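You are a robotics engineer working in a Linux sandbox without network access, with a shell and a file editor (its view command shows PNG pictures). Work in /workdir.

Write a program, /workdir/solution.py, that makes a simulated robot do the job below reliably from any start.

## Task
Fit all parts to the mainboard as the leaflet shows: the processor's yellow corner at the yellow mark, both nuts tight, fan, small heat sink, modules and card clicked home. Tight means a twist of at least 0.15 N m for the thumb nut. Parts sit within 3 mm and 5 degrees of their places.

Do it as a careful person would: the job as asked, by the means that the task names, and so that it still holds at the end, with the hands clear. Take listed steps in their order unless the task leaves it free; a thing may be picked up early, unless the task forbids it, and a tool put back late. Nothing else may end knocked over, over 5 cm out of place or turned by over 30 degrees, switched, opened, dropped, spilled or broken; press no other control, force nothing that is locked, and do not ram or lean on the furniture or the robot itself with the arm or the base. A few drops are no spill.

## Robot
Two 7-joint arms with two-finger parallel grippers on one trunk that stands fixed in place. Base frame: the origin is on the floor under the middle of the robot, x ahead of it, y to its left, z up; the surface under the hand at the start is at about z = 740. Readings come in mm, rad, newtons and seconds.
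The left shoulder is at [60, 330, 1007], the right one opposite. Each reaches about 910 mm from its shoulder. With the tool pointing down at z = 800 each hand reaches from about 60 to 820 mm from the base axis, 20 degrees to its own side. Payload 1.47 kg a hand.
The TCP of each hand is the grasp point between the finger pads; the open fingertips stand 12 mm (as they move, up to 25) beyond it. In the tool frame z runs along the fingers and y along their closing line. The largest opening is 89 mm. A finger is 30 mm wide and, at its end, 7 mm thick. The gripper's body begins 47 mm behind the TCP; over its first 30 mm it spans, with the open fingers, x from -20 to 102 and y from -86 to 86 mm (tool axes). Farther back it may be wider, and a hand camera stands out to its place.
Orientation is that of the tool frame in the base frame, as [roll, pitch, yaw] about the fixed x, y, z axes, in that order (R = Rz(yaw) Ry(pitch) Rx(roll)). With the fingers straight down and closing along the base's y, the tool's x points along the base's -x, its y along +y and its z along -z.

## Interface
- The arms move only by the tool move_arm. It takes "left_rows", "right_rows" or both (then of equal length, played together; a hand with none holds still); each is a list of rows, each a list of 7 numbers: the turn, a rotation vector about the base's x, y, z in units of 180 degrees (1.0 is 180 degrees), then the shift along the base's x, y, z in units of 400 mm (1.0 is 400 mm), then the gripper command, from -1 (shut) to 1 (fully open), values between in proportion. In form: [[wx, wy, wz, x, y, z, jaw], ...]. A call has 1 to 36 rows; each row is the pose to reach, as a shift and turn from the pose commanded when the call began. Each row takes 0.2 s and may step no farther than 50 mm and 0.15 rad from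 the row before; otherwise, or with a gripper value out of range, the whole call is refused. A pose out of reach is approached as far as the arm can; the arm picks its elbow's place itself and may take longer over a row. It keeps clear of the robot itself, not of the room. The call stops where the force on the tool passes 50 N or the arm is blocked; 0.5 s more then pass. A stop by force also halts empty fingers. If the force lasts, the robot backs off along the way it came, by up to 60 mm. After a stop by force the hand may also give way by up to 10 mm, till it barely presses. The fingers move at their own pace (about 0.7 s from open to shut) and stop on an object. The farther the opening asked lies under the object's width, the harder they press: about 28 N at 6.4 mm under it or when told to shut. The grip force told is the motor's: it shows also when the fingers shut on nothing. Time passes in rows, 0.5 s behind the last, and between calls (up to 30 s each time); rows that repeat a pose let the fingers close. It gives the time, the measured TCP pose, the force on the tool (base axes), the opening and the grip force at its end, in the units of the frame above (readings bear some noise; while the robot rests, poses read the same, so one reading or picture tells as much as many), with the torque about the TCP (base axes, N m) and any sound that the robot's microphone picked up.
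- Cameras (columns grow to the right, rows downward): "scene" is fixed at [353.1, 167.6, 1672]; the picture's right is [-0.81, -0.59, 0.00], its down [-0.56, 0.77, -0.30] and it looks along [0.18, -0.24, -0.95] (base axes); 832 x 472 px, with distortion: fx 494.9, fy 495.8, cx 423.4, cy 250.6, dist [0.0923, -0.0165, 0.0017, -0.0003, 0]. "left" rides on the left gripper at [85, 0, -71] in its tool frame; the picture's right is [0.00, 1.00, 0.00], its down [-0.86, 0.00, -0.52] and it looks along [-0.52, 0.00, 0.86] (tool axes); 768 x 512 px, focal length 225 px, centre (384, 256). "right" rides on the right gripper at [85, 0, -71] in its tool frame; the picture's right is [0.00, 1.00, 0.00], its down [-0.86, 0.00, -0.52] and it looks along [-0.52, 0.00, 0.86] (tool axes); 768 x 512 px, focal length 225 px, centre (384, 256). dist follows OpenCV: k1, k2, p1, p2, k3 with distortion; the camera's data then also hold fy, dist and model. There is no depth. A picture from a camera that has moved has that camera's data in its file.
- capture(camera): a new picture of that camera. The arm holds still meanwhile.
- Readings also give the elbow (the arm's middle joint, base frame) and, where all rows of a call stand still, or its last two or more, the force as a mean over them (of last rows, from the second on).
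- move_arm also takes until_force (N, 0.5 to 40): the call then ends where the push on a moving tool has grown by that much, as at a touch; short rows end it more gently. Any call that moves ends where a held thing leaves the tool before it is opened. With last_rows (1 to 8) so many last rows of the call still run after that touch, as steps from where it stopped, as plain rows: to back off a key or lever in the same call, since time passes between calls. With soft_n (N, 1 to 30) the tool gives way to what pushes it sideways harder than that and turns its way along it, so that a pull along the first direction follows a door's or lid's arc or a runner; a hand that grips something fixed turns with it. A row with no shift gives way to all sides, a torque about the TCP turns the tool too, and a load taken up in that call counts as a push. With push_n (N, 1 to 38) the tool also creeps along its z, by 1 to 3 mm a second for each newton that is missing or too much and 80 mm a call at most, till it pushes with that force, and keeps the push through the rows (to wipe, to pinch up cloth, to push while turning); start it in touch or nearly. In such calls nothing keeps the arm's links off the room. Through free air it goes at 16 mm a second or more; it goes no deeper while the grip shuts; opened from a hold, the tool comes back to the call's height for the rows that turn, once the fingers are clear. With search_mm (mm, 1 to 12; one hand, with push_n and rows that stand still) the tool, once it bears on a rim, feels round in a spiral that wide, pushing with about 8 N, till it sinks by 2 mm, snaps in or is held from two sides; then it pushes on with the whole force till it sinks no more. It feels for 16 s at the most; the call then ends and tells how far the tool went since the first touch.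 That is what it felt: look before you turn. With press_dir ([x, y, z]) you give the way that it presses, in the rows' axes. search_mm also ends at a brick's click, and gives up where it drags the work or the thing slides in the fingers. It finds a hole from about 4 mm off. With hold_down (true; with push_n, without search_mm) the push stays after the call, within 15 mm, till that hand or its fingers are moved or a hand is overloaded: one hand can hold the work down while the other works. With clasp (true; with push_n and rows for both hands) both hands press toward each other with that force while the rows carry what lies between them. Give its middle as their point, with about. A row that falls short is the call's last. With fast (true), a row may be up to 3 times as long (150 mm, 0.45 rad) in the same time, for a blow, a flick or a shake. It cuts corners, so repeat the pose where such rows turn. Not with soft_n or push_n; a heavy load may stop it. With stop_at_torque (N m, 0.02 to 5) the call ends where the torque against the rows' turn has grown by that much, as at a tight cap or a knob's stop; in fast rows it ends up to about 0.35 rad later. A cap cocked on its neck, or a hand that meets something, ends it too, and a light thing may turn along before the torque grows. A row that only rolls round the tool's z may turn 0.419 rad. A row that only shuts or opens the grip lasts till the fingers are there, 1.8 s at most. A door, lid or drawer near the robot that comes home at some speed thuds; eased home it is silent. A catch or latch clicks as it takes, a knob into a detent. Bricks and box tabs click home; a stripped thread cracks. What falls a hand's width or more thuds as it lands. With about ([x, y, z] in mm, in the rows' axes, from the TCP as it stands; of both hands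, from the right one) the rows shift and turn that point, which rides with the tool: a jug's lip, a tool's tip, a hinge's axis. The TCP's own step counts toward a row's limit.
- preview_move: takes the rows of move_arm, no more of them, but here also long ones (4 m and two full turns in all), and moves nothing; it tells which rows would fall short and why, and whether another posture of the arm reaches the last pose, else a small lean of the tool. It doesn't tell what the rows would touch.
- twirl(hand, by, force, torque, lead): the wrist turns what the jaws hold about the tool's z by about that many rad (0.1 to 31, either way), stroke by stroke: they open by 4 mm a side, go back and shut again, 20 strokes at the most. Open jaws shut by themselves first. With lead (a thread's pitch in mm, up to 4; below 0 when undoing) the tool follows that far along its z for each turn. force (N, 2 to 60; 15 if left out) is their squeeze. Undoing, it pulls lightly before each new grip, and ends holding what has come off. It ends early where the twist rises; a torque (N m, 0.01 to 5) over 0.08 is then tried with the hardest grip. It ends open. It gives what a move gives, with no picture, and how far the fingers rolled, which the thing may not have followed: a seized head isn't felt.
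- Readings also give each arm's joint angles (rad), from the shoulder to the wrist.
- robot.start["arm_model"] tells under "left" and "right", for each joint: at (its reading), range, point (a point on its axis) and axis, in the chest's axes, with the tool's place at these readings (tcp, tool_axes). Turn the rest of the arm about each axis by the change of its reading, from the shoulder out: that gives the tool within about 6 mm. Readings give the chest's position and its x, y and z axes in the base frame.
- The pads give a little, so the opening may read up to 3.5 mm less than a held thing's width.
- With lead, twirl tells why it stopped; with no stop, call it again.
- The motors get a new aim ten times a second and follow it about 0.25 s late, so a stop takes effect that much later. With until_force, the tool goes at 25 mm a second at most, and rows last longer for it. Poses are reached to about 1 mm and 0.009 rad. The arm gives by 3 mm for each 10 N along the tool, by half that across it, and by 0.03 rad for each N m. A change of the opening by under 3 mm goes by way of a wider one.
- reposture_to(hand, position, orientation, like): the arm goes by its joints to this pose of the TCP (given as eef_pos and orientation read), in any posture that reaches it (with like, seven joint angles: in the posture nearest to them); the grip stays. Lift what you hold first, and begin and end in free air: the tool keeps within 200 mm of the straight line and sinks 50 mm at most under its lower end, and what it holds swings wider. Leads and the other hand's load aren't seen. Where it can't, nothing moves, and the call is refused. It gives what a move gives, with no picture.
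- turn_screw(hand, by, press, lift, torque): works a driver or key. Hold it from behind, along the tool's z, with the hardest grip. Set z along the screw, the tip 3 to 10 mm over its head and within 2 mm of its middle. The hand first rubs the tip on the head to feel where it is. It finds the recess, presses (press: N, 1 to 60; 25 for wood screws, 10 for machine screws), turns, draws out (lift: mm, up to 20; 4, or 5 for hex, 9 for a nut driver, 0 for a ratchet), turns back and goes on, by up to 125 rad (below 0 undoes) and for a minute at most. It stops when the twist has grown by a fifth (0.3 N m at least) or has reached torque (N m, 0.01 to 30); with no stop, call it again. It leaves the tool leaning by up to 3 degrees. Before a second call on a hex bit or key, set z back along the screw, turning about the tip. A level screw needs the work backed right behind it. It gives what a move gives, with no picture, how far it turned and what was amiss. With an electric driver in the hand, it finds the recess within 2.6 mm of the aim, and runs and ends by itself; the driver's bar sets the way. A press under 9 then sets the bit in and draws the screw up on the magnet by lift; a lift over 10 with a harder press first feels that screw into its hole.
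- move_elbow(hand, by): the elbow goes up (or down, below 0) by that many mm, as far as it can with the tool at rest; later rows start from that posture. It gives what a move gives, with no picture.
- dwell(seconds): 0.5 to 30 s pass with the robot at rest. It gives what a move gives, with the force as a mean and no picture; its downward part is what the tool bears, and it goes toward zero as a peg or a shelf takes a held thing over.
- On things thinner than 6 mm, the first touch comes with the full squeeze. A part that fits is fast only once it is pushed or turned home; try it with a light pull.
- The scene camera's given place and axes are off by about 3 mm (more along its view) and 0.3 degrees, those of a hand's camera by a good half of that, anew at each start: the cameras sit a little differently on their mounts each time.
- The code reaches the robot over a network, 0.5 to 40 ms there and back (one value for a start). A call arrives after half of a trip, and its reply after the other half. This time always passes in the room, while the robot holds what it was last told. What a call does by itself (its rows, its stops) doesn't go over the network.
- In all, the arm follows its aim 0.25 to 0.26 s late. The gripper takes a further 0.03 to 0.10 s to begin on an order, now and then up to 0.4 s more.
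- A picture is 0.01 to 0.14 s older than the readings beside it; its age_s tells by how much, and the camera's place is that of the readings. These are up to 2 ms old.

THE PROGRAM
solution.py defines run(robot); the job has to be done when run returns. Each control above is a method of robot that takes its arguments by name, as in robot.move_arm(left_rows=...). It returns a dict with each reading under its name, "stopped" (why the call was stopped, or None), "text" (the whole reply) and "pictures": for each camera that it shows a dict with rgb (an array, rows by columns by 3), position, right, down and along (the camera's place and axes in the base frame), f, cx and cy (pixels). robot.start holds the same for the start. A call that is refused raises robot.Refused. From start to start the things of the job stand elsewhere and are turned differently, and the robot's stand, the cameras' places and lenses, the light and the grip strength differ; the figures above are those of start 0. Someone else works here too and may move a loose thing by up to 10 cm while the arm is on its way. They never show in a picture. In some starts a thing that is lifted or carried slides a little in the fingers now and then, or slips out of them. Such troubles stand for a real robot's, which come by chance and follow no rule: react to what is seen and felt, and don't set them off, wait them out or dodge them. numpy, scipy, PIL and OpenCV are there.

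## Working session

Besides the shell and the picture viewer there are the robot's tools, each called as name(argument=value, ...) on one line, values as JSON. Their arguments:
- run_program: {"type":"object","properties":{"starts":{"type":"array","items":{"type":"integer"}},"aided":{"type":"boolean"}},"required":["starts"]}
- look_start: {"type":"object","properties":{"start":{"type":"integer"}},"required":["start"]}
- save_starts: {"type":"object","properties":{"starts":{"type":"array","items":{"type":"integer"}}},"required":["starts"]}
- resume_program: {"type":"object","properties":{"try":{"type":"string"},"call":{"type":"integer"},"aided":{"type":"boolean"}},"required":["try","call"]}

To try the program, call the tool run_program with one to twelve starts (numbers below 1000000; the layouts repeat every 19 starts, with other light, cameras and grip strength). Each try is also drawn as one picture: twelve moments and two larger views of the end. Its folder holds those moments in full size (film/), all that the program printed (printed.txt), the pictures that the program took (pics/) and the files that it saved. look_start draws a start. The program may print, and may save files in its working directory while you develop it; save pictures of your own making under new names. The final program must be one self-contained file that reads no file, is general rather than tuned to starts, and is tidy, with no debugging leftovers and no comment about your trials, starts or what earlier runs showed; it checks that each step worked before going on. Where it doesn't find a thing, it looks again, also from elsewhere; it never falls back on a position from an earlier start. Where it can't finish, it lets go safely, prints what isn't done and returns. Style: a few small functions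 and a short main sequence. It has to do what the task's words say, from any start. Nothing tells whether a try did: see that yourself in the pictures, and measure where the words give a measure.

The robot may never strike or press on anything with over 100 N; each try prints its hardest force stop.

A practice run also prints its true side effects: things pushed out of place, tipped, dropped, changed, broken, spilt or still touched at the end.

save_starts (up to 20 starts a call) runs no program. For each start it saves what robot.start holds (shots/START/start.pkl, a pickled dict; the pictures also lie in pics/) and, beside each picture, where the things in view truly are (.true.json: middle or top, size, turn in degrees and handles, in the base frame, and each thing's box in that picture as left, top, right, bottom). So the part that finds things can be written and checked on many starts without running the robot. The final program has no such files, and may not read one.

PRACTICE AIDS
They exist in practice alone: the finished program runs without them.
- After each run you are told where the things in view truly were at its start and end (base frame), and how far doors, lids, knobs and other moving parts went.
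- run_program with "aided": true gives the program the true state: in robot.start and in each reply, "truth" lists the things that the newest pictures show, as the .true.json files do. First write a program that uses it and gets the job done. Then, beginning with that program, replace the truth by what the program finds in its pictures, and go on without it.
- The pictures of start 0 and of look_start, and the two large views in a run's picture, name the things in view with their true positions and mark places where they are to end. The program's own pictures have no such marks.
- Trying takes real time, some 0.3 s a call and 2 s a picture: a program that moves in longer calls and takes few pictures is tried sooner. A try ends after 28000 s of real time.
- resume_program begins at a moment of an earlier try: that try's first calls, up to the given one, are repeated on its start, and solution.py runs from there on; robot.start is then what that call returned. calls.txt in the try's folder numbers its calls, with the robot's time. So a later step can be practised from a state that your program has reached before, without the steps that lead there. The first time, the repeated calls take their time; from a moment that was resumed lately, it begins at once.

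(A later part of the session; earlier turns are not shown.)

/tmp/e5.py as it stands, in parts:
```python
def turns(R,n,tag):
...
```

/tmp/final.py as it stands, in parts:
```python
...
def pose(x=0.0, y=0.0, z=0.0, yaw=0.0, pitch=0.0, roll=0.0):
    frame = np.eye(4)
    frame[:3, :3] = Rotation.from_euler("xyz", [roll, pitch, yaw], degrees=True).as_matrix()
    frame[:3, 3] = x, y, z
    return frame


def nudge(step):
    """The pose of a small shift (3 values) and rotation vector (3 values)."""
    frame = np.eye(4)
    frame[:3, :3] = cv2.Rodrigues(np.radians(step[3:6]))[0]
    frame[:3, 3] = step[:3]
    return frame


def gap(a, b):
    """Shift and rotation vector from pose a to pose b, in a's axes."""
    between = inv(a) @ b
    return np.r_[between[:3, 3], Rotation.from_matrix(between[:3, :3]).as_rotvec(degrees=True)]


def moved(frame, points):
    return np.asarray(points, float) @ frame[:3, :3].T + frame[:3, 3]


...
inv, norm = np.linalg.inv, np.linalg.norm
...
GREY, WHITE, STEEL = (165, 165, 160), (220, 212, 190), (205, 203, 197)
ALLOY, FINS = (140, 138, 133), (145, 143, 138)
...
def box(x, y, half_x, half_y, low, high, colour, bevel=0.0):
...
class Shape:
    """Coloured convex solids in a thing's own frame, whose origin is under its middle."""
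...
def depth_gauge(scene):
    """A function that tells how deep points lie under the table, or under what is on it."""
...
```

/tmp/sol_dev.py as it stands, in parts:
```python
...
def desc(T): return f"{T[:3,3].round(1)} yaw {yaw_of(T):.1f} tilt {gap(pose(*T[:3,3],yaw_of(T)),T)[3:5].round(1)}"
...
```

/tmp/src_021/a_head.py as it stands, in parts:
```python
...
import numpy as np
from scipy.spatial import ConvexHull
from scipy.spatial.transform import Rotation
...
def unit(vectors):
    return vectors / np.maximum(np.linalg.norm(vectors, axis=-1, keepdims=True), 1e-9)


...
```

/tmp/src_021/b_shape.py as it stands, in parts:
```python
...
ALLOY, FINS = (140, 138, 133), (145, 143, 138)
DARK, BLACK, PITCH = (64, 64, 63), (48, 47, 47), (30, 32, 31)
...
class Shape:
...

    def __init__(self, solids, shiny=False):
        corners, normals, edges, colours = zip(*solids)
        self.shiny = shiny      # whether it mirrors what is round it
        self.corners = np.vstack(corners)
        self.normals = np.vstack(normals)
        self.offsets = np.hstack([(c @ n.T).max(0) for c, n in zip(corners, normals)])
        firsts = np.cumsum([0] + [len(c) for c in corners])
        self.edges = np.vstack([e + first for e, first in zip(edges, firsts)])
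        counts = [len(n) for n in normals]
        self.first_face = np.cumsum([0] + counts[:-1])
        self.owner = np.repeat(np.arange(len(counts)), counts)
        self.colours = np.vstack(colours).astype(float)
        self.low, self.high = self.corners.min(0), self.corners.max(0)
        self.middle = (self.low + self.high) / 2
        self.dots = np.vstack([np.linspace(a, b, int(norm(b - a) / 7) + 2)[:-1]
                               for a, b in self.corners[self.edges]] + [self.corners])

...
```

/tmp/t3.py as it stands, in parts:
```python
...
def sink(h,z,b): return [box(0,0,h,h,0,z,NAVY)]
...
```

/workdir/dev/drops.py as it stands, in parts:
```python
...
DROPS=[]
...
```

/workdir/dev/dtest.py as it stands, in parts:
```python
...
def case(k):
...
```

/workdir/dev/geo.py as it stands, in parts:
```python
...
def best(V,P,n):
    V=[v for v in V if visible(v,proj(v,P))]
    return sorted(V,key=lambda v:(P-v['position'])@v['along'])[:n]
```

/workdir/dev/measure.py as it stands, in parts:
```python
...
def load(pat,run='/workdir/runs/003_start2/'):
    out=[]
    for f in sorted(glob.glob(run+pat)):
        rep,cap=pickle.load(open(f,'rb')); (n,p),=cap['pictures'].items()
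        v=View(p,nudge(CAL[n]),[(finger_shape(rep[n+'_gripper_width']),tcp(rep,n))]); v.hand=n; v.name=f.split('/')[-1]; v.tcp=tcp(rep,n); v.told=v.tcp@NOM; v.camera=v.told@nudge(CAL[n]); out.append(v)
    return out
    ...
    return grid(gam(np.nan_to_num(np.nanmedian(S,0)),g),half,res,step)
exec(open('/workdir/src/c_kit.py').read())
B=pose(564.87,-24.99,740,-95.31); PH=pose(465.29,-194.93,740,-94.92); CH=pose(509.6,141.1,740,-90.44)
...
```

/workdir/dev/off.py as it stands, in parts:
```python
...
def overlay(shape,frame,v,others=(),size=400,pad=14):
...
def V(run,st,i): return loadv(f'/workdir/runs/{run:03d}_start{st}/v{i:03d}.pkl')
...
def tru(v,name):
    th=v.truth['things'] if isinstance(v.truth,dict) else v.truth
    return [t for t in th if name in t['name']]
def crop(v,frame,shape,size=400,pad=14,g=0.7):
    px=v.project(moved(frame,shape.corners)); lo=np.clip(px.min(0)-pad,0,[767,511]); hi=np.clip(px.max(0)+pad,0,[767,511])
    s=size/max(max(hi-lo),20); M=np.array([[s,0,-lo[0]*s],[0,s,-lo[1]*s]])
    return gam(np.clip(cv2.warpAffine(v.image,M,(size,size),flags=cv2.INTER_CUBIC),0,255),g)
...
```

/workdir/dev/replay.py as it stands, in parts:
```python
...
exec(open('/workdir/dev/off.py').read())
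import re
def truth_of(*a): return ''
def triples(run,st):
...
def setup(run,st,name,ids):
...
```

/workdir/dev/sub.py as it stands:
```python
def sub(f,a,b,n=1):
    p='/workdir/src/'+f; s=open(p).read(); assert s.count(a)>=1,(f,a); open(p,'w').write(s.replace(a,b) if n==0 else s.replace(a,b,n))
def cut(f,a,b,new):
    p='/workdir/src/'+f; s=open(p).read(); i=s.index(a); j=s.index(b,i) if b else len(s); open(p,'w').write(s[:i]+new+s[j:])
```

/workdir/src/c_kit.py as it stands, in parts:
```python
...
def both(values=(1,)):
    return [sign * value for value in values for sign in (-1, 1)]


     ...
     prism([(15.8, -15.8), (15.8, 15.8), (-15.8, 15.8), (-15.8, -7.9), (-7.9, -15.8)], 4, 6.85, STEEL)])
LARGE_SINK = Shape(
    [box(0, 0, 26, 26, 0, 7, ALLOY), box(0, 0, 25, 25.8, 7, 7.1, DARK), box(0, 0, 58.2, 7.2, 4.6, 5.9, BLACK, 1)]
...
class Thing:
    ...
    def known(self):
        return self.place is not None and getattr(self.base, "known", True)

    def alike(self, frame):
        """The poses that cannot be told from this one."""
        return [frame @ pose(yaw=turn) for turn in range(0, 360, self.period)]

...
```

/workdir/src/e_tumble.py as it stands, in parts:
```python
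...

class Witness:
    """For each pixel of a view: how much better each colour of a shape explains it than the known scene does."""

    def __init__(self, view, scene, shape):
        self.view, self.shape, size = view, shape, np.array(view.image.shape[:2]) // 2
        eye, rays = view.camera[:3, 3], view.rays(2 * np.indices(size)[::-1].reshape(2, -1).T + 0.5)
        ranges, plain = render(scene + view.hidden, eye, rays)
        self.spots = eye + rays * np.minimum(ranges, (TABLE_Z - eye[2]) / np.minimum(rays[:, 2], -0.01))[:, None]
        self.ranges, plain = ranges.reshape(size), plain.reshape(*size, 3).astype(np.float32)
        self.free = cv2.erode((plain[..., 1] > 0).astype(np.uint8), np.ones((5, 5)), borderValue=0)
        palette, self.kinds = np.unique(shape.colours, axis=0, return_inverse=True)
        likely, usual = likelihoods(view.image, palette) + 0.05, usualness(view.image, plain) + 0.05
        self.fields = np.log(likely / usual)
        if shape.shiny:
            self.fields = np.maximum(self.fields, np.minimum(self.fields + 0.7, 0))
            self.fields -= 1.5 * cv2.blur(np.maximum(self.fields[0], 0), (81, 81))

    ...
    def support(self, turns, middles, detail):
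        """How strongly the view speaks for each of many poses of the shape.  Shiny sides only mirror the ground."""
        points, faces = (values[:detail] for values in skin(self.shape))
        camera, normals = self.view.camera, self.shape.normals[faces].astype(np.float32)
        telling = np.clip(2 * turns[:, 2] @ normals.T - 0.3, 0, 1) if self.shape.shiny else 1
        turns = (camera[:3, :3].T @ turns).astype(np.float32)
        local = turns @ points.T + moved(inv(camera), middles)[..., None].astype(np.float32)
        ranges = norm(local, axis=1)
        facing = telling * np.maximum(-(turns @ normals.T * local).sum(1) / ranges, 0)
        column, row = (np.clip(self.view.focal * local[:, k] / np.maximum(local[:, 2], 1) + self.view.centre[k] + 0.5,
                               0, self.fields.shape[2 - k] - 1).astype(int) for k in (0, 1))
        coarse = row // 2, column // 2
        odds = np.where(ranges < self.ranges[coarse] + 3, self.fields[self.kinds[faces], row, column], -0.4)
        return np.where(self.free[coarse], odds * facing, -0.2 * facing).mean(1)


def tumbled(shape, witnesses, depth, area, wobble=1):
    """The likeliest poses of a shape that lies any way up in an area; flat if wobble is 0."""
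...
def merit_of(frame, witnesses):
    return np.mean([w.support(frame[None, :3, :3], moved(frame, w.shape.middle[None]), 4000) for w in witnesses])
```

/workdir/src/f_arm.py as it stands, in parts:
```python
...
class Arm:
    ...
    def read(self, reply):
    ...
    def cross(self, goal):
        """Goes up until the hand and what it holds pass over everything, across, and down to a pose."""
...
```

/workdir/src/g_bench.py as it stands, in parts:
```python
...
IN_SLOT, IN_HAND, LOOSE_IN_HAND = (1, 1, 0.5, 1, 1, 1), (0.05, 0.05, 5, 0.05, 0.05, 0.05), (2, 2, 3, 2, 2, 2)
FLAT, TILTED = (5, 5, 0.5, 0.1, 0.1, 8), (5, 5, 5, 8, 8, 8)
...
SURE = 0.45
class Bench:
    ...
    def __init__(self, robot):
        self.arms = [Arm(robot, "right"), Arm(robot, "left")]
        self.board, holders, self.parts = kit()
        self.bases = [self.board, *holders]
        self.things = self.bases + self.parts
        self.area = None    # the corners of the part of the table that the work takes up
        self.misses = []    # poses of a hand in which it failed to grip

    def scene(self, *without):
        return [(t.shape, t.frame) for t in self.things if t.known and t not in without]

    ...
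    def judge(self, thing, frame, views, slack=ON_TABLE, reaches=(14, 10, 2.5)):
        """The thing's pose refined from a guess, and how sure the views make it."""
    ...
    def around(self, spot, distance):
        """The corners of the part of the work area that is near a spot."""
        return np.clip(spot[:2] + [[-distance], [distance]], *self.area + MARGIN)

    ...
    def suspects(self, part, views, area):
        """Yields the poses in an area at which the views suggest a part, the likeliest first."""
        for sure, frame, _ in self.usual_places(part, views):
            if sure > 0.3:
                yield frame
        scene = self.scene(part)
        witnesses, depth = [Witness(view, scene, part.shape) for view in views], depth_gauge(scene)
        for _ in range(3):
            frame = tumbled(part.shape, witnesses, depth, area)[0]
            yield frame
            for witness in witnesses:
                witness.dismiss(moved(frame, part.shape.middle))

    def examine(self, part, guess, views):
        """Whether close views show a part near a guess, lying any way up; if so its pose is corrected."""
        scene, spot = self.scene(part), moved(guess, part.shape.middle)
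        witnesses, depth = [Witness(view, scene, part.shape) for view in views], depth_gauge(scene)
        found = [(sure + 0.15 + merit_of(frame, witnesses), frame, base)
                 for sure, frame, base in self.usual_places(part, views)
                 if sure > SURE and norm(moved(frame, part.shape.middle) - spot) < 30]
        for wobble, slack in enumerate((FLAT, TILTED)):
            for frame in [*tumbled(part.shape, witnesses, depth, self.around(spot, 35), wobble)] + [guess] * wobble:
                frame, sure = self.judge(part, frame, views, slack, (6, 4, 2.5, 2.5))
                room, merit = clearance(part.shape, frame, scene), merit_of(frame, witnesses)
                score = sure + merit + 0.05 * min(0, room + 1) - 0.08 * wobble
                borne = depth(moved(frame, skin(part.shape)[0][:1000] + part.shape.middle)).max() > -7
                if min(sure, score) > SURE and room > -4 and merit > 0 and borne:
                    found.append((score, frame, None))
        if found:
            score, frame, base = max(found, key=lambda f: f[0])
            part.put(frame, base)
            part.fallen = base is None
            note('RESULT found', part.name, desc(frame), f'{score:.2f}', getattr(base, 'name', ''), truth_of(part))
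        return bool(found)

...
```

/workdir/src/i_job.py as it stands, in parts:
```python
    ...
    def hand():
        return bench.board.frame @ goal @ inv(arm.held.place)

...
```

View /tmp/a.png

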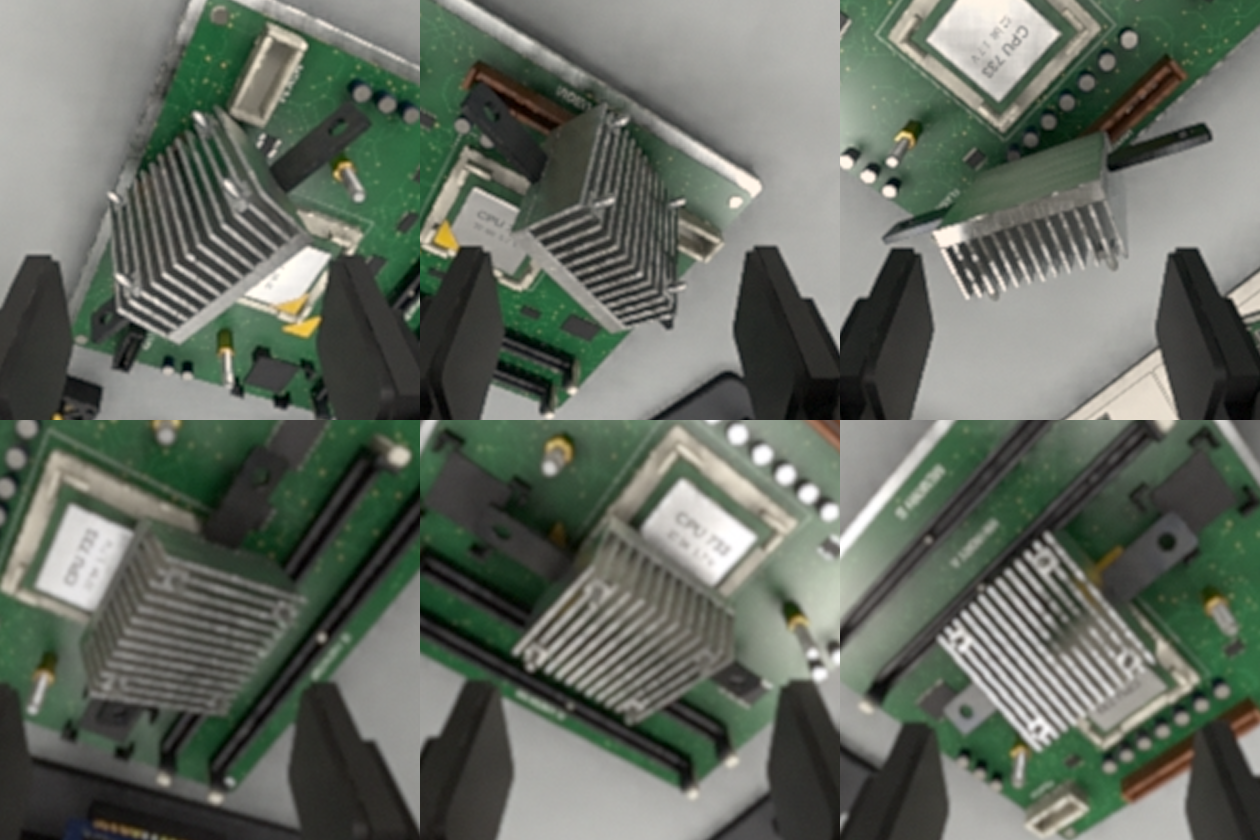

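```bash
cd /workdir; export OMP_NUM_THREADS=1; cat > /tmp/a.py <<'E'
exec(open('/workdir/dev/replay.py').read().split("if __name__")[0])
def note(*a): pass
ims=[]; out={}
for st,ids,g in ((149,(29,30,31),None),(154,(25,26,27),pose(553.7,-22.4,763.3,85)@nudge([0,0,0,-19.8,0.2,0]))):
    b,part,vs,t=setup(22,st,'large heat sink',ids); c=np.array(t['centre']); print(t)
    W=[Witness(v,b.scene(part),part.shape) for v in vs]
    if g is None:
        gs=[]
        for yaw in (61,241):
            for pitch in range(-40,41,10):
                for roll in (79,-79,85,-85):
                    R=pose(0,0,0,yaw,pitch,roll)
                    if abs(np.degrees(np.arccos(R[2,2]))-79)<5: gs.append(pose(*c)@R@pose(0,0,-15.5))
    else: gs=[g]
    t0=time.time(); res=sorted((b.judge(part,g,vs,TILTED,(6,4,2.5,2.5))[::-1] for g in gs),key=lambda r:-r[0]); best=res[0]; print(len(gs),(time.time()-t0)/len(gs),[round(r[0],2) for r in res])
    rng=np.random.default_rng(0)
    for k in range(16):
        r=b.judge(part,best[1]@nudge(rng.normal(size=6)*(2,2,2,3,3,3)),vs,TILTED,(4,2.5,2.5))[::-1]
        if r[0]>best[0]: best=r
    print(st,best[0],desc(best[1]),moved(best[1],(0,0,15.5))-c,merit_of(best[1],W)); out[st]=best[1]
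    ims+=[overlay(part.shape,best[1],v,b.scene(part),size=460) for v in vs]
pickle.dump(out,open('/tmp/sink.pkl','wb'))
Image.fromarray(np.vstack([np.hstack(ims[:3]),np.hstack(ims[3:])]).astype(np.uint8)).save('/tmp/a.png')
E
python3 /tmp/a.py
```

```text
{'name': 'large heat sink', 'centre': [654.0, -13.0, 792.0], 'size': [116.0, 52.0, 31.0], 'yaw': 61.0, 'tilt': 79, 'foot_top_z': [759.0, 826.0]}
36 2.6875796649191113 [np.float64(0.6), np.float64(0.6), np.float64(0.6), np.float64(0.6), np.float64(0.29), np.float64(0.27), np.float64(0.27), np.float64(0.27), np.float64(0.26), np.float64(0.25), np.float64(0.24), np.float64(0.24), np.float64(0.24), np.float64(0.23), np.float64(0.23), np.float64(0.23), np.float64(0.23), np.float64(0.22), np.float64(0.22), np.float64(0.22), np.float64(0.22), np.float64(0.22), np.float64(0.22), np.float64(0.22), np.float64(0.22), np.float64(0.21), np.float64(0.21), np.float64(0.21), np.float64(0.2), np.float64(0.2), np.float64(0.2), np.float64(0.2), np.float64(0.2), np.float64(0.19), np.float64(0.19), np.float64(0.19)]
149 0.6220592431109816 [639.9  -4.7 790. ] yaw 86.5 tilt [ 77.1 -21.6] [-0.86  0.76  0.73] 0.09601303
{'name': 'large heat sink', 'centre': [548.0, -22.0, 778.0], 'size': [116.0, 52.0, 31.0], 'yaw': -95.0, 'tilt': 18, 'foot_top_z': [755.0, 801.0]}
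1 2.12386417388916 [np.float64(0.37)]
154 0.4273840590939202 [553.9 -22.5 763.1] yaw 84.8 tilt [-20.5   0.2] [ 0.49  0.06 -0.34] 0.11627138
```

View /tmp/a.png

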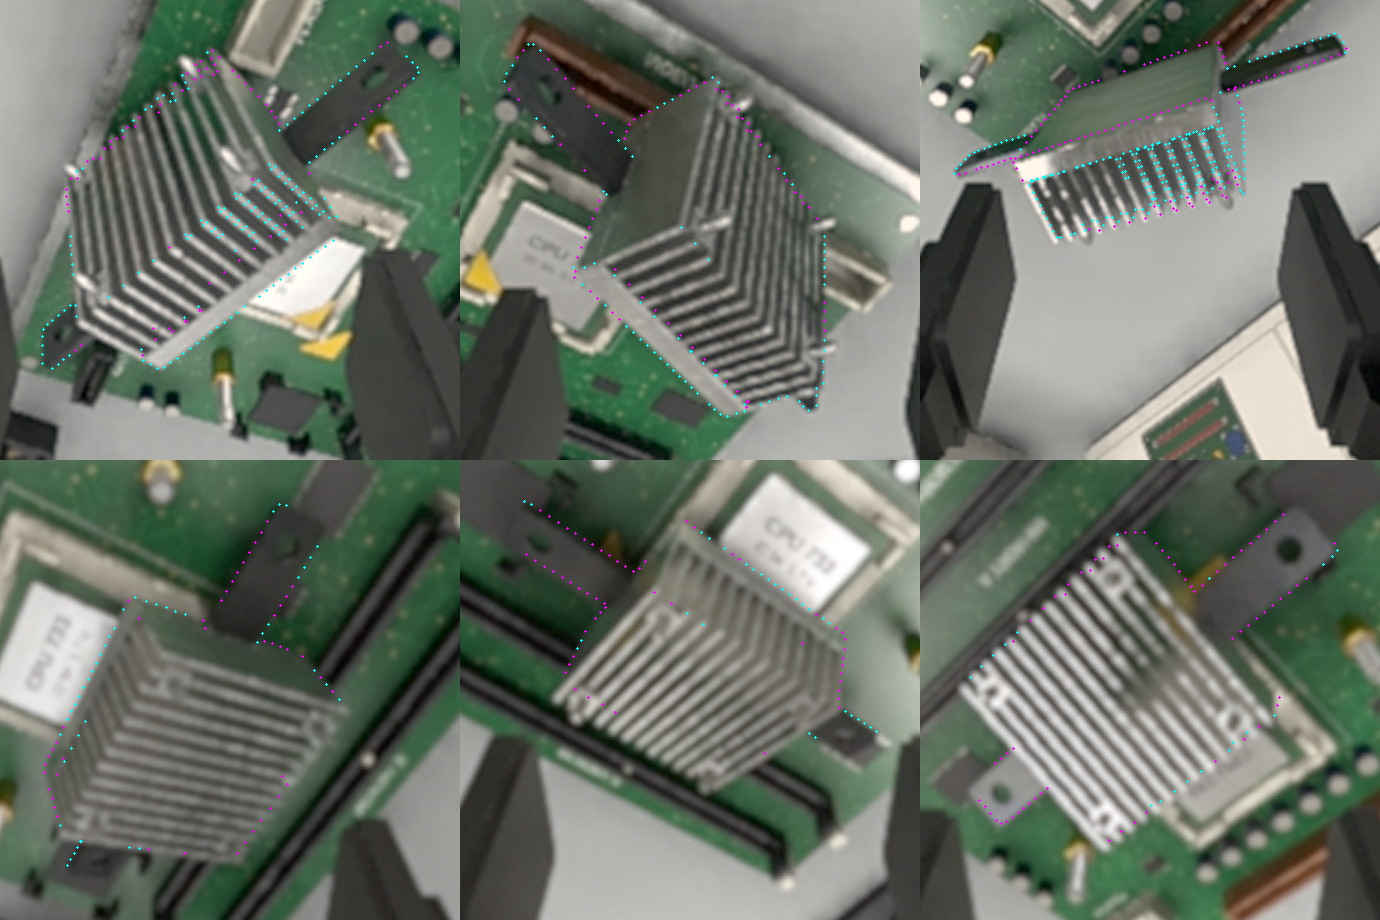

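```bash
cd /workdir; cat dev/dtest.py dev/drun.sh; head -c 1500 dev/drops.py; ls /tmp/*.out /tmp/d*.txt 2>/dev/null | head
```

```text
exec(open('/workdir/dev/drops.py').read())
os.makedirs('/tmp/dt',exist_ok=True)
def note(*a): pass
def wire(v,shape,frame,c,size=200):
    r=np.ptp(shape.corners)*0.6+8
    im=crop(v,pose(*c),Shape([box(0,0,r,r,-1,1,RED)]),size,2,0.8)
    px=v.project(moved(pose(*c),Shape([box(0,0,r,r,-1,1,RED)]).corners)); lo=np.clip(px.min(0)-2,0,[767,511]); hi=np.clip(px.max(0)+2,0,[767,511]); s=size/max(max(hi-lo),20)
    pts=visible_edges(shape,frame,v,[])[0]
    for q in (v.project(moved(frame,pts))-lo)*s: cv2.circle(im,tuple(int(round(a)) for a in q),0,(0,255,255),-1)
    q=((v.project(moved(frame,[[0,0,shape.middle[2]],[0,0,shape.high[2]+6]]))-lo)*s).astype(int); cv2.line(im,tuple(q[0].tolist()),tuple(q[1].tolist()),(255,0,255),1)
    return im
def case(k):
    r=DROPS[k]; vs=[V(12,r['st'],i) for i in range(r['first'],r['last']+1)]
    b=fake(r['st']); T={t.name:t for t in b.things}
    for n,f in known(V(12,r['st'],11)).items(): T[n].put(f,T[n].base)
    c=np.vstack([moved(f,s.corners) for s,f in b.scene()]); b.area=np.array([c.min(0),c.max(0)])[:,:2]
    for n,f in known(vs[0]).items(): T[n].put(f,T[n].base)
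    for j in range(k):
        if DROPS[j]['st']==r['st']:
            t=T[DROPS[j]['name']]
            try: t.put(pickle.load(open(f'/tmp/dt/{j}.pkl','rb')))
            except: t.place=None
    return r,b,T[r['name']],vs,np.array(r['truth']['centre'])
def truth_of(*a): return ''
if __name__=='__main__':
  mode=sys.argv[1]
  for k in (range(int(sys.argv[2]),int(sys.argv[3])) if len(sys.argv)==4 else map(int,sys.argv[2].split(','))):
    if k>=len(DROPS) or not DROPS[k]['truth']: continue
    r,b,part,vs,c=case(k); sh=part.shape; t=time.time()
    out=f"{k} {r['name'][-9:]:9s} t{r['truth']['tilt']:<3d}"
    ab=np.array([r['a'],r['b']]); area=np.clip([ab.min(0)-130,ab.max(0)+130],*(b.area+MARGIN)); ok=False
    def note(*a):
        global out
        if a[0]=='RESULT found': out+=f' {a[3]} {a[4]}'
    for g in b.suspects(part,vs[:3],area):
        d=norm((moved(g,sh.middle)-c)[:2]); out+=f' /{d:.0f}'
        if d<30:
            ok=b.examine(part,g,vs[3:])
            if ok: break
    if ok:
        f=part.frame; out+=f' err {norm(moved(f,sh.middle)-c):.1f} t{np.degrees(np.arccos(np.clip(f[2,2],-1,1))):.0f}'
        im=np.hstack([wire(v,sh,f,c) for v in vs[3:]]); cv2.putText(im,str(k),(2,12),0,0.5,(255,255,255)); Image.fromarray(im).save(f'/tmp/dt/{k}.png')
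        if norm(moved(f,sh.middle)-c)<5: pickle.dump(f,open(f'/tmp/dt/{k}.pkl','wb'))
    print(out,'' if ok else 'MISS',f'{time.time()-t:.0f}s',flush=True)
#!/bin/bash
export OMP_NUM_THREADS=1; cd /workdir
python3 dev/dtest.py $1 0 40 > /tmp/o1.txt 2>&1 & python3 dev/dtest.py $1 40 80 > /tmp/o2.txt 2>&1; wait; cat /tmp/o1.txt /tmp/o2.txt | sort -k2,2 -s > /tmp/o.txt
exec(open('/workdir/dev/off.py').read())
import json,re,os
DROPS=[]
for d in sorted(glob.glob('/workdir/runs/012_start*'),key=lambda d:int(d.split('start')[1])):
    st=int(d.split('start')[1])
    for l in open(d+'/log.txt'):
        if 'DROP' in l:
            r=json.loads(l.split('DROP')[1]); r['st']=st; DROPS.append(r)
```

```bash
cd /workdir; export OMP_NUM_THREADS=1; cat > dev/sinks.py <<'E'
"""Close view triples of a fallen large heat sink, with its pose."""
exec(open('/workdir/dev/dtest.py').read().split("if __name__")[0])
_c=open('/workdir/dev/replay.py').read().split("if __name__")[0]; exec(_c[_c.index('import re'):])
def note(*a): pass
def sink_cases():
    out=[]
    for k,r in enumerate(DROPS):
        if 'large' in r['name'] and os.path.exists(f'/tmp/dt/{k}.pkl'): out.append(('d',k))
    for st in range(146,156):
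        for name,ids in triples(22,st):
            if 'large' in name:
                v=V(22,st,ids[1]); t=tru(v,'large')
                if v.hand[2,3]<900 and t and norm(np.array(t[0]['centre'][:2])-v.hand[:2,3])<30: out.append((st,ids))
    return out
def load_case(c):
    if c[0]=='d':
        r,b,part,vs,_=case(c[1]); return b,part,vs[3:],pickle.load(open(f'/tmp/dt/{c[1]}.pkl','rb'))
    st,ids=c; b,part,vs,t=setup(22,st,'large heat sink',ids)
    f=pickle.load(open('/tmp/sink.pkl','rb')).get(st)
    if f is None: f=known(V(22,st,ids[2]+1))['large heat sink']
    return b,part,vs,f
def off(part,f,g):
    e=min((gap(a,g) for a in part.alike(f)),key=lambda e:norm(e[3:])); return norm(moved(f,part.shape.middle)-moved(g,part.shape.middle)),norm(e[3:])
E
cat > /tmp/a.py <<'E'
exec(open('/workdir/dev/sinks.py').read())
cs=sink_cases(); pickle.dump(cs,open('/tmp/cs.pkl','wb')); print(cs)
E
python3 /tmp/a.py
cat > /tmp/b.py <<'E'
exec(open('/workdir/dev/sinks.py').read())
cs=pickle.load(open('/tmp/cs.pkl','rb'))
for c in cs[int(sys.argv[1])::2]:
    b,part,vs,f=load_case(c); t0=time.time(); sc=b.scene(part); W=[Witness(v,sc,part.shape) for v in vs]; depth=depth_gauge(sc)
    fr=tumbled(part.shape,W,depth,b.around(vs[1].hand[:3,3],35),1)
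    print(c[0],c[1] if c[0]=='d' else c[1][0],f'tilt {np.degrees(np.arccos(min(1,f[2,2]))):.0f} true {merit_of(f,W):.2f} |',' '.join('%.0f/%.0f:%.2f'%(*off(part,f,g),merit_of(g,W)) for g in fr[:3]),'| best %.0f'%min(off(part,f,g)[1] for g in fr),f'{time.time()-t0:.0f}s',flush=True)
E
python3 /tmp/b.py 0 > /tmp/o1.txt & python3 /tmp/b.py 1 > /tmp/o2.txt; wait; sort /tmp/o1.txt /tmp/o2.txt
```

```text
[('d', 5), ('d', 14), ('d', 22), ('d', 44), ('d', 59), ('d', 61), ('d', 73), (146, [24, 25, 26]), (147, [57, 58, 59]), (148, [23, 24, 25]), (149, [22, 23, 24]), (149, [29, 30, 31]), (149, [32, 33, 34]), (149, [42, 43, 44]), (149, [45, 46, 47]), (149, [48, 49, 50]), (149, [55, 56, 57]), (149, [61, 62, 63]), (149, [68, 69, 70]), (150, [29, 30, 31]), (150, [36, 37, 38]), (151, [25, 26, 27]), (151, [35, 36, 37]), (152, [24, 25, 26]), (153, [24, 25, 26]), (154, [25, 26, 27]), (154, [28, 29, 30]), (154, [31, 32, 33]), (154, [38, 39, 40]), (154, [41, 42, 43]), (154, [44, 45, 46]), (154, [51, 52, 53]), (154, [54, 55, 56]), (154, [57, 58, 59]), (154, [64, 65, 66]), (154, [67, 68, 69]), (154, [70, 71, 72]), (155, [28, 29, 30])]
147 57 tilt 0 true 0.14 | 16/119:0.16 11/130:0.16 16/128:0.16 | best 61 9s
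149 22 tilt 80 true -0.09 | 190/105:0.15 187/99:0.15 188/115:0.15 | best 99 8s
149 32 tilt 80 true 0.10 | 15/134:0.10 15/127:0.10 3/68:0.10 | best 68 9s
149 45 tilt 80 true 0.08 | 7/90:0.10 10/88:0.10 6/79:0.09 | best 79 9s
149 55 tilt 80 true 0.11 | 4/81:0.13 8/87:0.13 5/73:0.12 | best 73 7s
149 68 tilt 80 true 0.10 | 9/86:0.12 7/79:0.11 16/72:0.10 | best 72 7s
150 36 tilt 18 true 0.14 | 3/18:0.15 2/15:0.15 3/7:0.14 | best 7 6s
d 14 tilt 0 true 0.19 | 2/2:0.20 2/2:0.20 21/149:0.17 | best 2 9s
d 22 tilt 0 true 0.19 | 2/1:0.21 3/2:0.21 8/13:0.19 | best 1 8s
d 44 tilt 0 true 0.19 | 2/1:0.19 2/2:0.19 5/8:0.18 | best 1 9s
d 5 tilt 0 true 0.15 | 6/1:0.15 12/150:0.14 5/7:0.14 | best 1 9s
d 59 tilt 0 true 0.19 | 5/7:0.19 4/4:0.18 29/138:0.17 | best 4 8s
d 61 tilt 0 true 0.18 | 4/4:0.19 4/6:0.18 9/10:0.17 | best 4 9s
d 73 tilt 0 true 0.11 | 2/1:0.12 3/1:0.12 8/10:0.10 | best 1 8sTraceback (most recent call last):
  File "/tmp/b.py", line 4, in <module>
    b,part,vs,f=load_case(c); t0=time.time(); sc=b.scene(part); W=[Witness(v,sc,part.shape) for v in vs]; depth=depth_gauge(sc)
                ~~~~~~~~~^^^
  File "<string>", line 20, in load_case
  File "<string>", line 36, in V
  File "<string>", line 9, in loadv
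FileNotFoundError: [Errno 2] No such file or directory: '/workdir/runs/022_start146/v027.pkl'
Traceback (most recent call last):
  File "/tmp/b.py", line 4, in <module>
    b,part,vs,f=load_case(c); t0=time.time(); sc=b.scene(part); W=[Witness(v,sc,part.shape) for v in vs]; depth=depth_gauge(sc)
                ~~~~~~~~~^^^
  File "<string>", line 20, in load_case
  File "<string>", line 36, in V
  File "<string>", line 9, in loadv
FileNotFoundError: [Errno 2] No such file or directory: '/workdir/runs/022_start151/v038.pkl'
```

```bash
cd /workdir; export OMP_NUM_THREADS=1; cat > /tmp/t.py <<'E'
exec(open('/workdir/dev/sub.py').read())
sub('e_tumble.py', '''class Witness:
''', '''def stripes(view):
    """For each pixel, the normal of the plane in which the camera sees stripes run; and how plain they are."""
    level = np.log(view.image.mean(2) + 30)
    slope = cv2.Scharr(level, -1, 1, 0) + 1j * cv2.Scharr(level, -1, 0, 1)
    doubled = gaussian_filter(slope ** 2 / (abs(slope) ** 2 + 1), 3.5)
    across = np.exp(0.5j * np.angle(doubled))
    row, column = np.indices(level.shape)
    lever = (across.real * (view.centre[0] - column) + across.imag * (view.centre[1] - row)) / view.focal
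    return unit(np.dstack([across.real, across.imag, lever])).astype(np.float32), abs(doubled).astype(np.float32) ** 2


class Witness:
''')
sub('e_tumble.py', '''        if shape.shiny:
''', '''        self.finned = (shape.colours == FINS).all(1)
        self.stripes = stripes(view) if self.finned.any() else None
        if shape.shiny:
''')
sub('e_tumble.py', '''        odds = np.where(ranges < self.ranges[coarse] + 3, self.fields[self.kinds[faces], row, column], -0.4)
''', '''        odds = self.fields[self.kinds[faces], row, column]
        if self.stripes:
            planes, plainness = (values[row, column] for values in self.stripes)
            askew = np.square(planes @ turns[:, :, 1:]).min(2)
            odds += self.finned[faces] * plainness * (KK / (1 + askew / WW) - K0)
        odds = np.where(ranges < self.ranges[coarse] + 3, odds, -0.4)
''')
sub('a_head.py', 'from scipy.spatial import ConvexHull', 'from scipy.ndimage import gaussian_filter\nfrom scipy.spatial import ConvexHull')
E
python3 /tmp/t.py
cat > /tmp/a.py <<'E'
exec(open('/workdir/dev/sinks.py').read())
cs=pickle.load(open('/tmp/cs.pkl','rb'))
bad={(146,24),(151,35),(149,22),(148,23),(152,24),(153,24),(149,42),(149,48),(149,61),(154,28),(154,38),(154,44),(154,54),(154,64),(154,70)}
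cs=[c for c in cs if c[0]=='d' or (c[0],c[1][0]) not in bad]
ok=[]
for c in cs:
    try: load_case(c); ok.append(c)
    except Exception as e: print(c,e)
pickle.dump(ok,open('/tmp/cs.pkl','wb')); print(len(ok))
ims=[]
for st,ids in ((149,(29,30,31)),(154,(25,26,27))):
    for i in ids:
        v=V(22,st,i); t=tru(v,'large')[0]; m,p=stripes(v)
        hsv=np.dstack([(np.arctan2(m[...,1],m[...,0])%np.pi)/np.pi*180,np.full(p.shape,255),np.clip(p*255,0,255)]).astype(np.uint8)
        v.image=cv2.cvtColor(hsv,cv2.COLOR_HSV2RGB).astype(np.float32)
        ims.append(crop(v,pose(*t['centre']),Shape([box(0,0,45,45,-15,15,GREY)]),size=300,pad=5,g=1))
Image.fromarray(np.vstack([np.hstack(ims[:3]),np.hstack(ims[3:])]).astype(np.uint8)).save('/tmp/a.png')
E
python3 /tmp/a.py
```

```text
23
```

View /tmp/a.png

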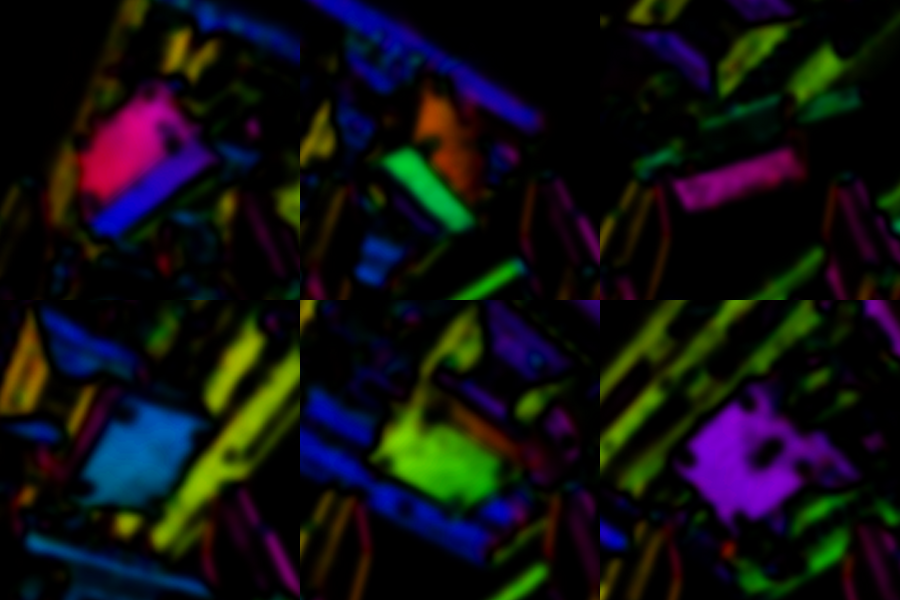

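```bash
cd /workdir; export OMP_NUM_THREADS=1; cat > /tmp/t.py <<'E'
exec(open('/workdir/dev/sub.py').read())
sub('b_shape.py', 'def __init__(self, solids, shiny=False):', 'def __init__(self, solids, shiny=False, rough=None):')
sub('b_shape.py', '''        self.corners = np.vstack(corners)
''', '''        self.rough = Shape(rough) if rough else self
        self.corners = np.vstack(corners)
''')
cut('c_kit.py', 'LARGE_SINK = Shape(', 'NUT = ', '''SINK_FOOT = [box(0, 0, 26, 26, 0, 7, ALLOY), box(0, 0, 25, 25.8, 7, 7.1, DARK), box(0, 0, 58.2, 7.2, 4.6, 5.9, BLACK, 1)]
LARGE_SINK = Shape(
    SINK_FOOT + [box(x, 0, 0.5, 26, 7, 25.6, FINS) for x in np.linspace(-25.5, 25.5, 13)],
    rough=SINK_FOOT + [box(0, 0, 25, 26, 7, 25.6, FINS)] + [box(x, 0, 0.5, 26, 7, 25.6, ALLOY) for x in both([25.5])])
''')
sub('e_tumble.py', '''        self.view, self.shape, size = view, shape, np.array(view.image.shape[:2]) // 2
''', '''        self.view, self.shape, size = view, shape, np.array(view.image.shape[:2]) // 2
''')
sub('e_tumble.py', '''            askew = np.square(planes @ turns[:, :, 1:]).min(2)
''', '''            askew = np.square((planes * (np.cross(normals, (1, 0, 0)) @ turns.swapaxes(1, 2))).sum(2))
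''')
sub('g_bench.py', 'Witness(view, scene, part.shape)', 'Witness(view, scene, part.shape.rough)', 0)
sub('g_bench.py', 'tumbled(part.shape,', 'tumbled(part.shape.rough,', 0)
E
python3 /tmp/t.py
cat > /tmp/b.py <<'E'
exec(open('/workdir/dev/sinks.py').read())
cs=pickle.load(open('/tmp/cs.pkl','rb')); KK,WW,K0=map(float,sys.argv[2:5])
for c in cs[int(sys.argv[1])::2]:
    b,part,vs,f=load_case(c); t0=time.time(); sc=b.scene(part); W=[Witness(v,sc,part.shape.rough) for v in vs]; depth=depth_gauge(sc)
    fr=tumbled(part.shape.rough,W,depth,b.around(vs[1].hand[:3,3],35),1)
    print(c[0],c[1] if c[0]=='d' else c[1][0],f'tilt {np.degrees(np.arccos(min(1,f[2,2]))):.0f} true {merit_of(f,W):.2f} |',' '.join('%.0f/%.0f:%.2f'%(*off(part,f,g),merit_of(g,W)) for g in fr[:3]),'| best %.0f'%min(off(part,f,g)[1] for g in fr),f'{time.time()-t0:.0f}s',flush=True)
E
python3 /tmp/b.py 0 4 0.01 1 > /tmp/o1.txt & python3 /tmp/b.py 1 4 0.01 1 > /tmp/o2.txt; wait; sort /tmp/o1.txt /tmp/o2.txt
```

```text
147 57 tilt 0 true 0.49 | 1/4:0.50 9/3:0.50 5/9:0.49 | best 3 12s
149 29 tilt 80 true 0.29 | 2/3:0.29 1/1:0.27 15/94:0.18 | best 1 10s
149 32 tilt 80 true 0.29 | 1/2:0.29 1/3:0.26 15/93:0.17 | best 2 11s
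149 45 tilt 80 true 0.26 | 1/2:0.27 1/1:0.24 9/3:0.17 | best 1 14s
149 55 tilt 80 true 0.30 | 0/1:0.30 0/2:0.28 15/93:0.18 | best 1 13s
149 68 tilt 80 true 0.30 | 1/2:0.30 1/3:0.27 14/94:0.18 | best 2 12s
150 29 tilt 0 true 0.54 | 1/2:0.53 2/1:0.53 8/10:0.44 | best 1 13s
150 36 tilt 18 true 0.48 | 1/0:0.48 1/1:0.47 11/21:0.34 | best 0 13s
151 25 tilt 21 true 0.48 | 1/0:0.49 2/1:0.47 7/15:0.41 | best 0 13s
154 25 tilt 20 true 0.39 | 2/2:0.42 3/4:0.41 5/13:0.38 | best 2 14s
154 31 tilt 20 true 0.41 | 2/4:0.44 1/3:0.43 5/27:0.29 | best 3 13s
154 41 tilt 20 true 0.43 | 2/2:0.45 1/3:0.43 9/21:0.31 | best 2 13s
154 51 tilt 20 true 0.42 | 2/3:0.44 2/3:0.43 4/9:0.40 | best 3 13s
154 57 tilt 20 true 0.43 | 1/2:0.45 1/2:0.43 3/16:0.36 | best 2 13s
154 67 tilt 20 true 0.43 | 2/3:0.46 1/4:0.45 5/10:0.42 | best 3 13s
155 28 tilt 0 true 0.49 | 1/1:0.49 1/1:0.49 11/14:0.38 | best 1 12s
d 14 tilt 0 true 0.56 | 1/1:0.57 1/1:0.57 10/13:0.46 | best 1 13s
d 22 tilt 0 true 0.58 | 1/2:0.58 4/5:0.56 7/13:0.37 | best 2 11s
d 44 tilt 0 true 0.56 | 2/3:0.56 3/4:0.55 8/14:0.36 | best 3 11s
d 5 tilt 0 true 0.54 | 1/1:0.54 1/1:0.54 14/17:0.39 | best 1 13s
d 59 tilt 0 true 0.57 | 1/1:0.57 2/2:0.57 7/10:0.51 | best 1 12s
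d 61 tilt 0 true 0.55 | 0/0:0.55 1/1:0.55 6/9:0.48 | best 0 12s
d 73 tilt 0 true 0.40 | 1/1:0.41 1/2:0.40 15/19:0.28 | best 1 12s
```

```bash
cd /workdir; export OMP_NUM_THREADS=1; cat > /tmp/t.py <<'E'
exec(open('/workdir/dev/sub.py').read())
sub('e_tumble.py', '(KK / (1 + askew / WW) - K0)', '(4 / (1 + 100 * askew) - 1)')
sub('g_bench.py', 'if min(sure, score) > SURE and', 'if min(sure + merit / 4, score) > SURE and')
sub('c_kit.py', '''SINK_FOOT = [box(0, 0, 26, 26, 0, 7, ALLOY), box(0, 0, 25, 25.8, 7, 7.1, DARK), box(0, 0, 58.2, 7.2, 4.6, 5.9, BLACK, 1)]''', '''SINK_FOOT = [box(0, 0, 26, 26, 0, 7, ALLOY), box(0, 0, 25, 25.8, 7, 7.1, DARK),
             box(0, 0, 58.2, 7.2, 4.6, 5.9, BLACK, 1)]''')
sub('b_shape.py', '''        self.shiny = shiny      # whether it mirrors what is round it
        self.rough = Shape(rough) if rough else self
''', '''        self.shiny = shiny                              # whether it mirrors what is round it
        self.rough = Shape(rough) if rough else self    # a plainer stand-in for searching
''')
E
python3 /tmp/t.py
cat > /tmp/c.py <<'E'
exec(open('/workdir/dev/sinks.py').read())
cs=pickle.load(open('/tmp/cs.pkl','rb'))
for c in cs[int(sys.argv[1])::2]:
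    b,part,vs,f=load_case(c); t0=time.time(); out=''
    def note(*a):
        global out
        if a[0]=='RESULT found': out+=f' {a[3]} {a[4]}'
    ok=b.examine(part,pose(*vs[1].hand[:2,3],750),vs)
    print(c[0],c[1] if c[0]=='d' else c[1][0],ok,out,'%.1f/%.1f'%off(part,f,part.frame),'sure %.2f'%b.judge(part,part.frame,vs,IN_SLOT,(2.5,))[1],f'{time.time()-t0:.0f}s',flush=True)
E
python3 /tmp/c.py 0 > /tmp/o1.txt & python3 /tmp/c.py 1 > /tmp/o2.txt; wait; sort /tmp/o1.txt /tmp/o2.txt; awk '/RESULT induced processor/{f=1} f' runs/022_start147/log.txt | sed -n '50,60p;95,104p;225,238p' | cut -c1-190
```

```text
Still running in the background as job /tmp/bash_jobs.1000/554a42b94773 (pid 10694).
```

```bash
cd /workdir; J=/tmp/bash_jobs.1000/554a42b94773; cat $J/rc 2>/dev/null; cat $J/stdout $J/stderr | cut -c1-200; echo ---; sort /tmp/o1.txt /tmp/o2.txt; ps aux | grep c.py | head -3
```

```text
0
147 57 True  1.18  0.0/0.0 sure 0.69 51s
149 29 True  0.73  0.0/0.1 sure 0.60 59s
149 32 True  0.74  0.2/0.1 sure 0.61 54s
149 45 True  0.67  0.4/0.1 sure 0.57 63s
149 55 True  0.77  0.1/0.1 sure 0.62 69s
149 68 True  0.73  0.3/0.3 sure 0.60 64s
150 29 True  1.34  0.0/0.0 sure 0.80 46s
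150 36 True  1.10  0.0/0.0 sure 0.71 45s
151 25 True  1.00  0.2/1.2 sure 0.60 54s
154 25 True  0.71  1.5/2.2 sure 0.35 70s
154 31 True  0.71  0.6/0.6 sure 0.37 63s
154 41 True  0.72  0.4/2.9 sure 0.39 72s
154 51 True  0.74  0.9/0.4 sure 0.37 71s
154 57 True  0.74  0.4/2.8 sure 0.43 68s
154 67 True  0.77  1.3/1.0 sure 0.42 70s
155 28 True  1.15  0.0/0.0 sure 0.66 42s
d 14 True  1.38  0.0/0.0 sure 0.82 42s
d 22 True  1.35  0.0/0.0 sure 0.78 43s
d 44 True  1.42  0.0/0.0 sure 0.86 41s
d 5 True  1.36  0.0/0.0 sure 0.82 44s
d 59 True  1.31  0.0/0.0 sure 0.74 44s
d 61 True  1.30  0.0/0.0 sure 0.75 44s
d 73 True  1.18  0.0/0.0 sure 0.77 44s
  judge processor [576.3 -47.3 762.6] yaw -171.9 tilt [ -0.1 175.2] moved [ 0.4  1.   0.3  1.3 -0.9  1.2] edges 0.73 like 0.53
  RESULT found processor [575.4 -47.  762.8] yaw 8.9 tilt [  0. 180.] 1.21  truth-est [-0.4  0.  -1.4] yaw -81.0 tilt 180
  ===== processor
  plan processor 30.7 [r 10.2 w40 tip [ 2.2  0.  -0.8] tilt 30 st 395 tw 34] [l 6.6 w40 tip [ 0.  0. -1.] tilt 0 st 554 tw 32]
  #70 219s r cross n26  at [539.5 -52.3 821.9] e [ 0.2  0.4 -1.4] [-0.   0.3  0.2] f [-0.1  0.7  0.1] w 51.2 q7 1.27 tw 36 st 372  
  #72 look v018
  judge processor [575.1 -47.3 763. ] yaw 8.9 tilt [   0. -180.] moved [ 0.3 -0.2 -0.2 -0.   0.   0.1] edges 0.91 like 0.18
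      truth-est [-0.4  0.  -1.4] yaw -81.0 tilt 180
  #73 225s r cross n20  at [575.5 -45.8 929.7] e [ 0.1  1.2 -0.3] [ 0.1 -0.2 -0.3] f [-0.  -0.1 -0.2] w 51.2 q7 1.73 tw 100 st 539  
  #75 look v019
  #76 230s r cross n18  at [575.4 -47.7 930. ] e [-0.  -0.7  0. ] [0.  0.  0.1] f [-0.2 -0.2  0. ] w 51.2 q7 0.07 tw 0 st 539  
  judge processor [575.8 -46.9 763. ] yaw 8.7 tilt [   0.  -179.4] moved [ 0.3 -0.2  0.  -2.7 -1.5  0.9] edges 0.75 like 0.57
  judge processor [575.8 -46.9 762.9] yaw -81.3 tilt [  -0.  -178.9] moved [-0.2 -0.3  0.  -1.5  2.6  0.9] edges 0.71 like 0.57
  judge processor [575.7 -46.9 763. ] yaw 98.7 tilt [  0.  178.8] moved [ 0.2  0.4  0.   1.5 -2.7  0.9] edges 0.76 like 0.57
  judge processor [573.8 -45.8 757.5] yaw 99.5 tilt [-1.2  1.6] moved [ 1.3  1.9  1.3 -3.2  0.1 -0.2] edges 0.44 like 0.31
  judge processor [577.8 -47.2 759.2] yaw -80.2 tilt [4.  4.9] moved [0.8 1.7 3.1 6.1 6.3 0.4] edges 0.50 like 0.28
  judge processor [575.9 -46.9 762.9] yaw 8.4 tilt [   0.  -178.7] moved [-0.1 -0.3  0.2 -3.5  0.1  1.1] edges 0.72 like 0.56
  RESULT found processor [575.6 -46.6 763. ] yaw 9.0 tilt [  0. 180.] 1.27  truth-est [-0.6 -0.4 -1.6] yaw -81.0 tilt 180
  plan processor 30.5 [r 10.0 w40 tip [ 2.2  0.  -0.8] tilt 30 st 396 tw 34] [l 6.6 w40 tip [ 0.  0. -1.] tilt 0 st 554 tw 32]
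  #91 296s r cross n20  at [538.8 -53.5 822.9] e [-0.7 -1.2 -0.6] [-0.1 -0.2  0.1] f [0.1 0.  0. ] w 51.2 q7 1.17 tw 35 st 373  
  #93 look v025
  #150 479s r let_go n4  at [478.4 -53.2 930.3] e [-0.8  0.4  0.8] [-0.   0.   0.1] f [-0.4  0.1  0.5] w 46.2 q7 -0.25 tw 11 st 304  
  #151 481s r let_go n4  at [ 459.4 -149.2  947.7] e [-0.9  0.6 -1. ] [0.  0.1 0.1] f [ 1.  -0.5  0. ] w 46.2 q7 -0.20 tw 14 st 282  
  #152 486s r cross n22  at [ 400.4 -320.3  959.6] e [ 0.4 -0.3 -0.4] [ 0.1 -0.  -0.1] f [ 0.  -0.1 -0. ] w 46.2 q7 -0.04 tw -0 st 331  
  elbow [ 2.74 -0.24 -2.45  2.39  1.8   1.02  1.3 ] 486.9 [ 0.11 -0.55  0.28 -0.05 -0.05  0.07]
  #154 495s l cross n48  at [577.4  11.8 922.3] e [-22.6   3.7  55.5] [-11.9  12.8 -45.3] f [-0.1  0.2 -0.5] w 40.2 q7 -0.08 tw -22 st 541  
  #155 498s l cross n12  at [599.5   9.  865.5] e [-0.5  0.9 -1.3] [-0.1  0.2  0.2] f [ 0.5 -0.7 -0.8] w 40.2 q7 -0.61 tw -58 st 562  
  RESULT untangle [ 3.02 -0.9  -2.15  1.41 -0.76  1.25 -0.61]
  #156 501s l cross n16  at [410.6 305.  956.9] e [ 10.6 -15.   -3.1] [-0.2  0.3  4.2] f [-0.8  1.5  0.8] w 0.0 q7 0.40 tw -2 st 337 thud stopped in row 15 (left hand): the held thing left t
        joints [ 1.07 -0.63 -0.86  2.43 -0.5   1.2   0.4 ] text heard: thud | stopped in row 15 (left hand): the held thing left the tool; the commanded pose is now the measured one
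  #157 502s l check_hold n1  at [410.8 303.4 956.4] e [ 0.2 -1.6 -0.5] [ 0.1 -0.1  0.3] f [-0.1 -0.1 -0. ] w 50.2 q7 0.40 tw -2 st 337  
  RESULT lost the processor slipped out of the fingers
  elbow [ 0.71 -0.47 -0.57  2.45 -0.28  1.11  0.21] 503.4 [ 0.24  1.14  0.4   0.03 -0.03  0.17]
  #160 509s l cross n19  at [411.9 252.2 929.7] e [ 0.6 -2.1 -0.3] [ 0.  -0.2  0.3] f [ 0.3 -0.2 -0.1] w 50.2 q7 -1.40 tw -100 st 331  
  #162 look v039
---
147 57 True  1.18  0.0/0.0 sure 0.69 51s
149 29 True  0.73  0.0/0.1 sure 0.60 59s
149 32 True  0.74  0.2/0.1 sure 0.61 54s
149 45 True  0.67  0.4/0.1 sure 0.57 63s
149 55 True  0.77  0.1/0.1 sure 0.62 69s
149 68 True  0.73  0.3/0.3 sure 0.60 64s
150 29 True  1.34  0.0/0.0 sure 0.80 46s
150 36 True  1.10  0.0/0.0 sure 0.71 45s
151 25 True  1.00  0.2/1.2 sure 0.60 54s
154 25 True  0.71  1.5/2.2 sure 0.35 70s
154 31 True  0.71  0.6/0.6 sure 0.37 63s
154 41 True  0.72  0.4/2.9 sure 0.39 72s
154 51 True  0.74  0.9/0.4 sure 0.37 71s
154 57 True  0.74  0.4/2.8 sure 0.43 68s
154 67 True  0.77  1.3/1.0 sure 0.42 70s
155 28 True  1.15  0.0/0.0 sure 0.66 42s
d 14 True  1.38  0.0/0.0 sure 0.82 42s
d 22 True  1.35  0.0/0.0 sure 0.78 43s
d 44 True  1.42  0.0/0.0 sure 0.86 41s
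d 5 True  1.36  0.0/0.0 sure 0.82 44s
d 59 True  1.31  0.0/0.0 sure 0.74 44s
d 61 True  1.30  0.0/0.0 sure 0.75 44s
d 73 True  1.18  0.0/0.0 sure 0.77 44s
agent    10919  0.0  0.0   4320  2672 ?        S    09:45   0:00 grep c.py
```

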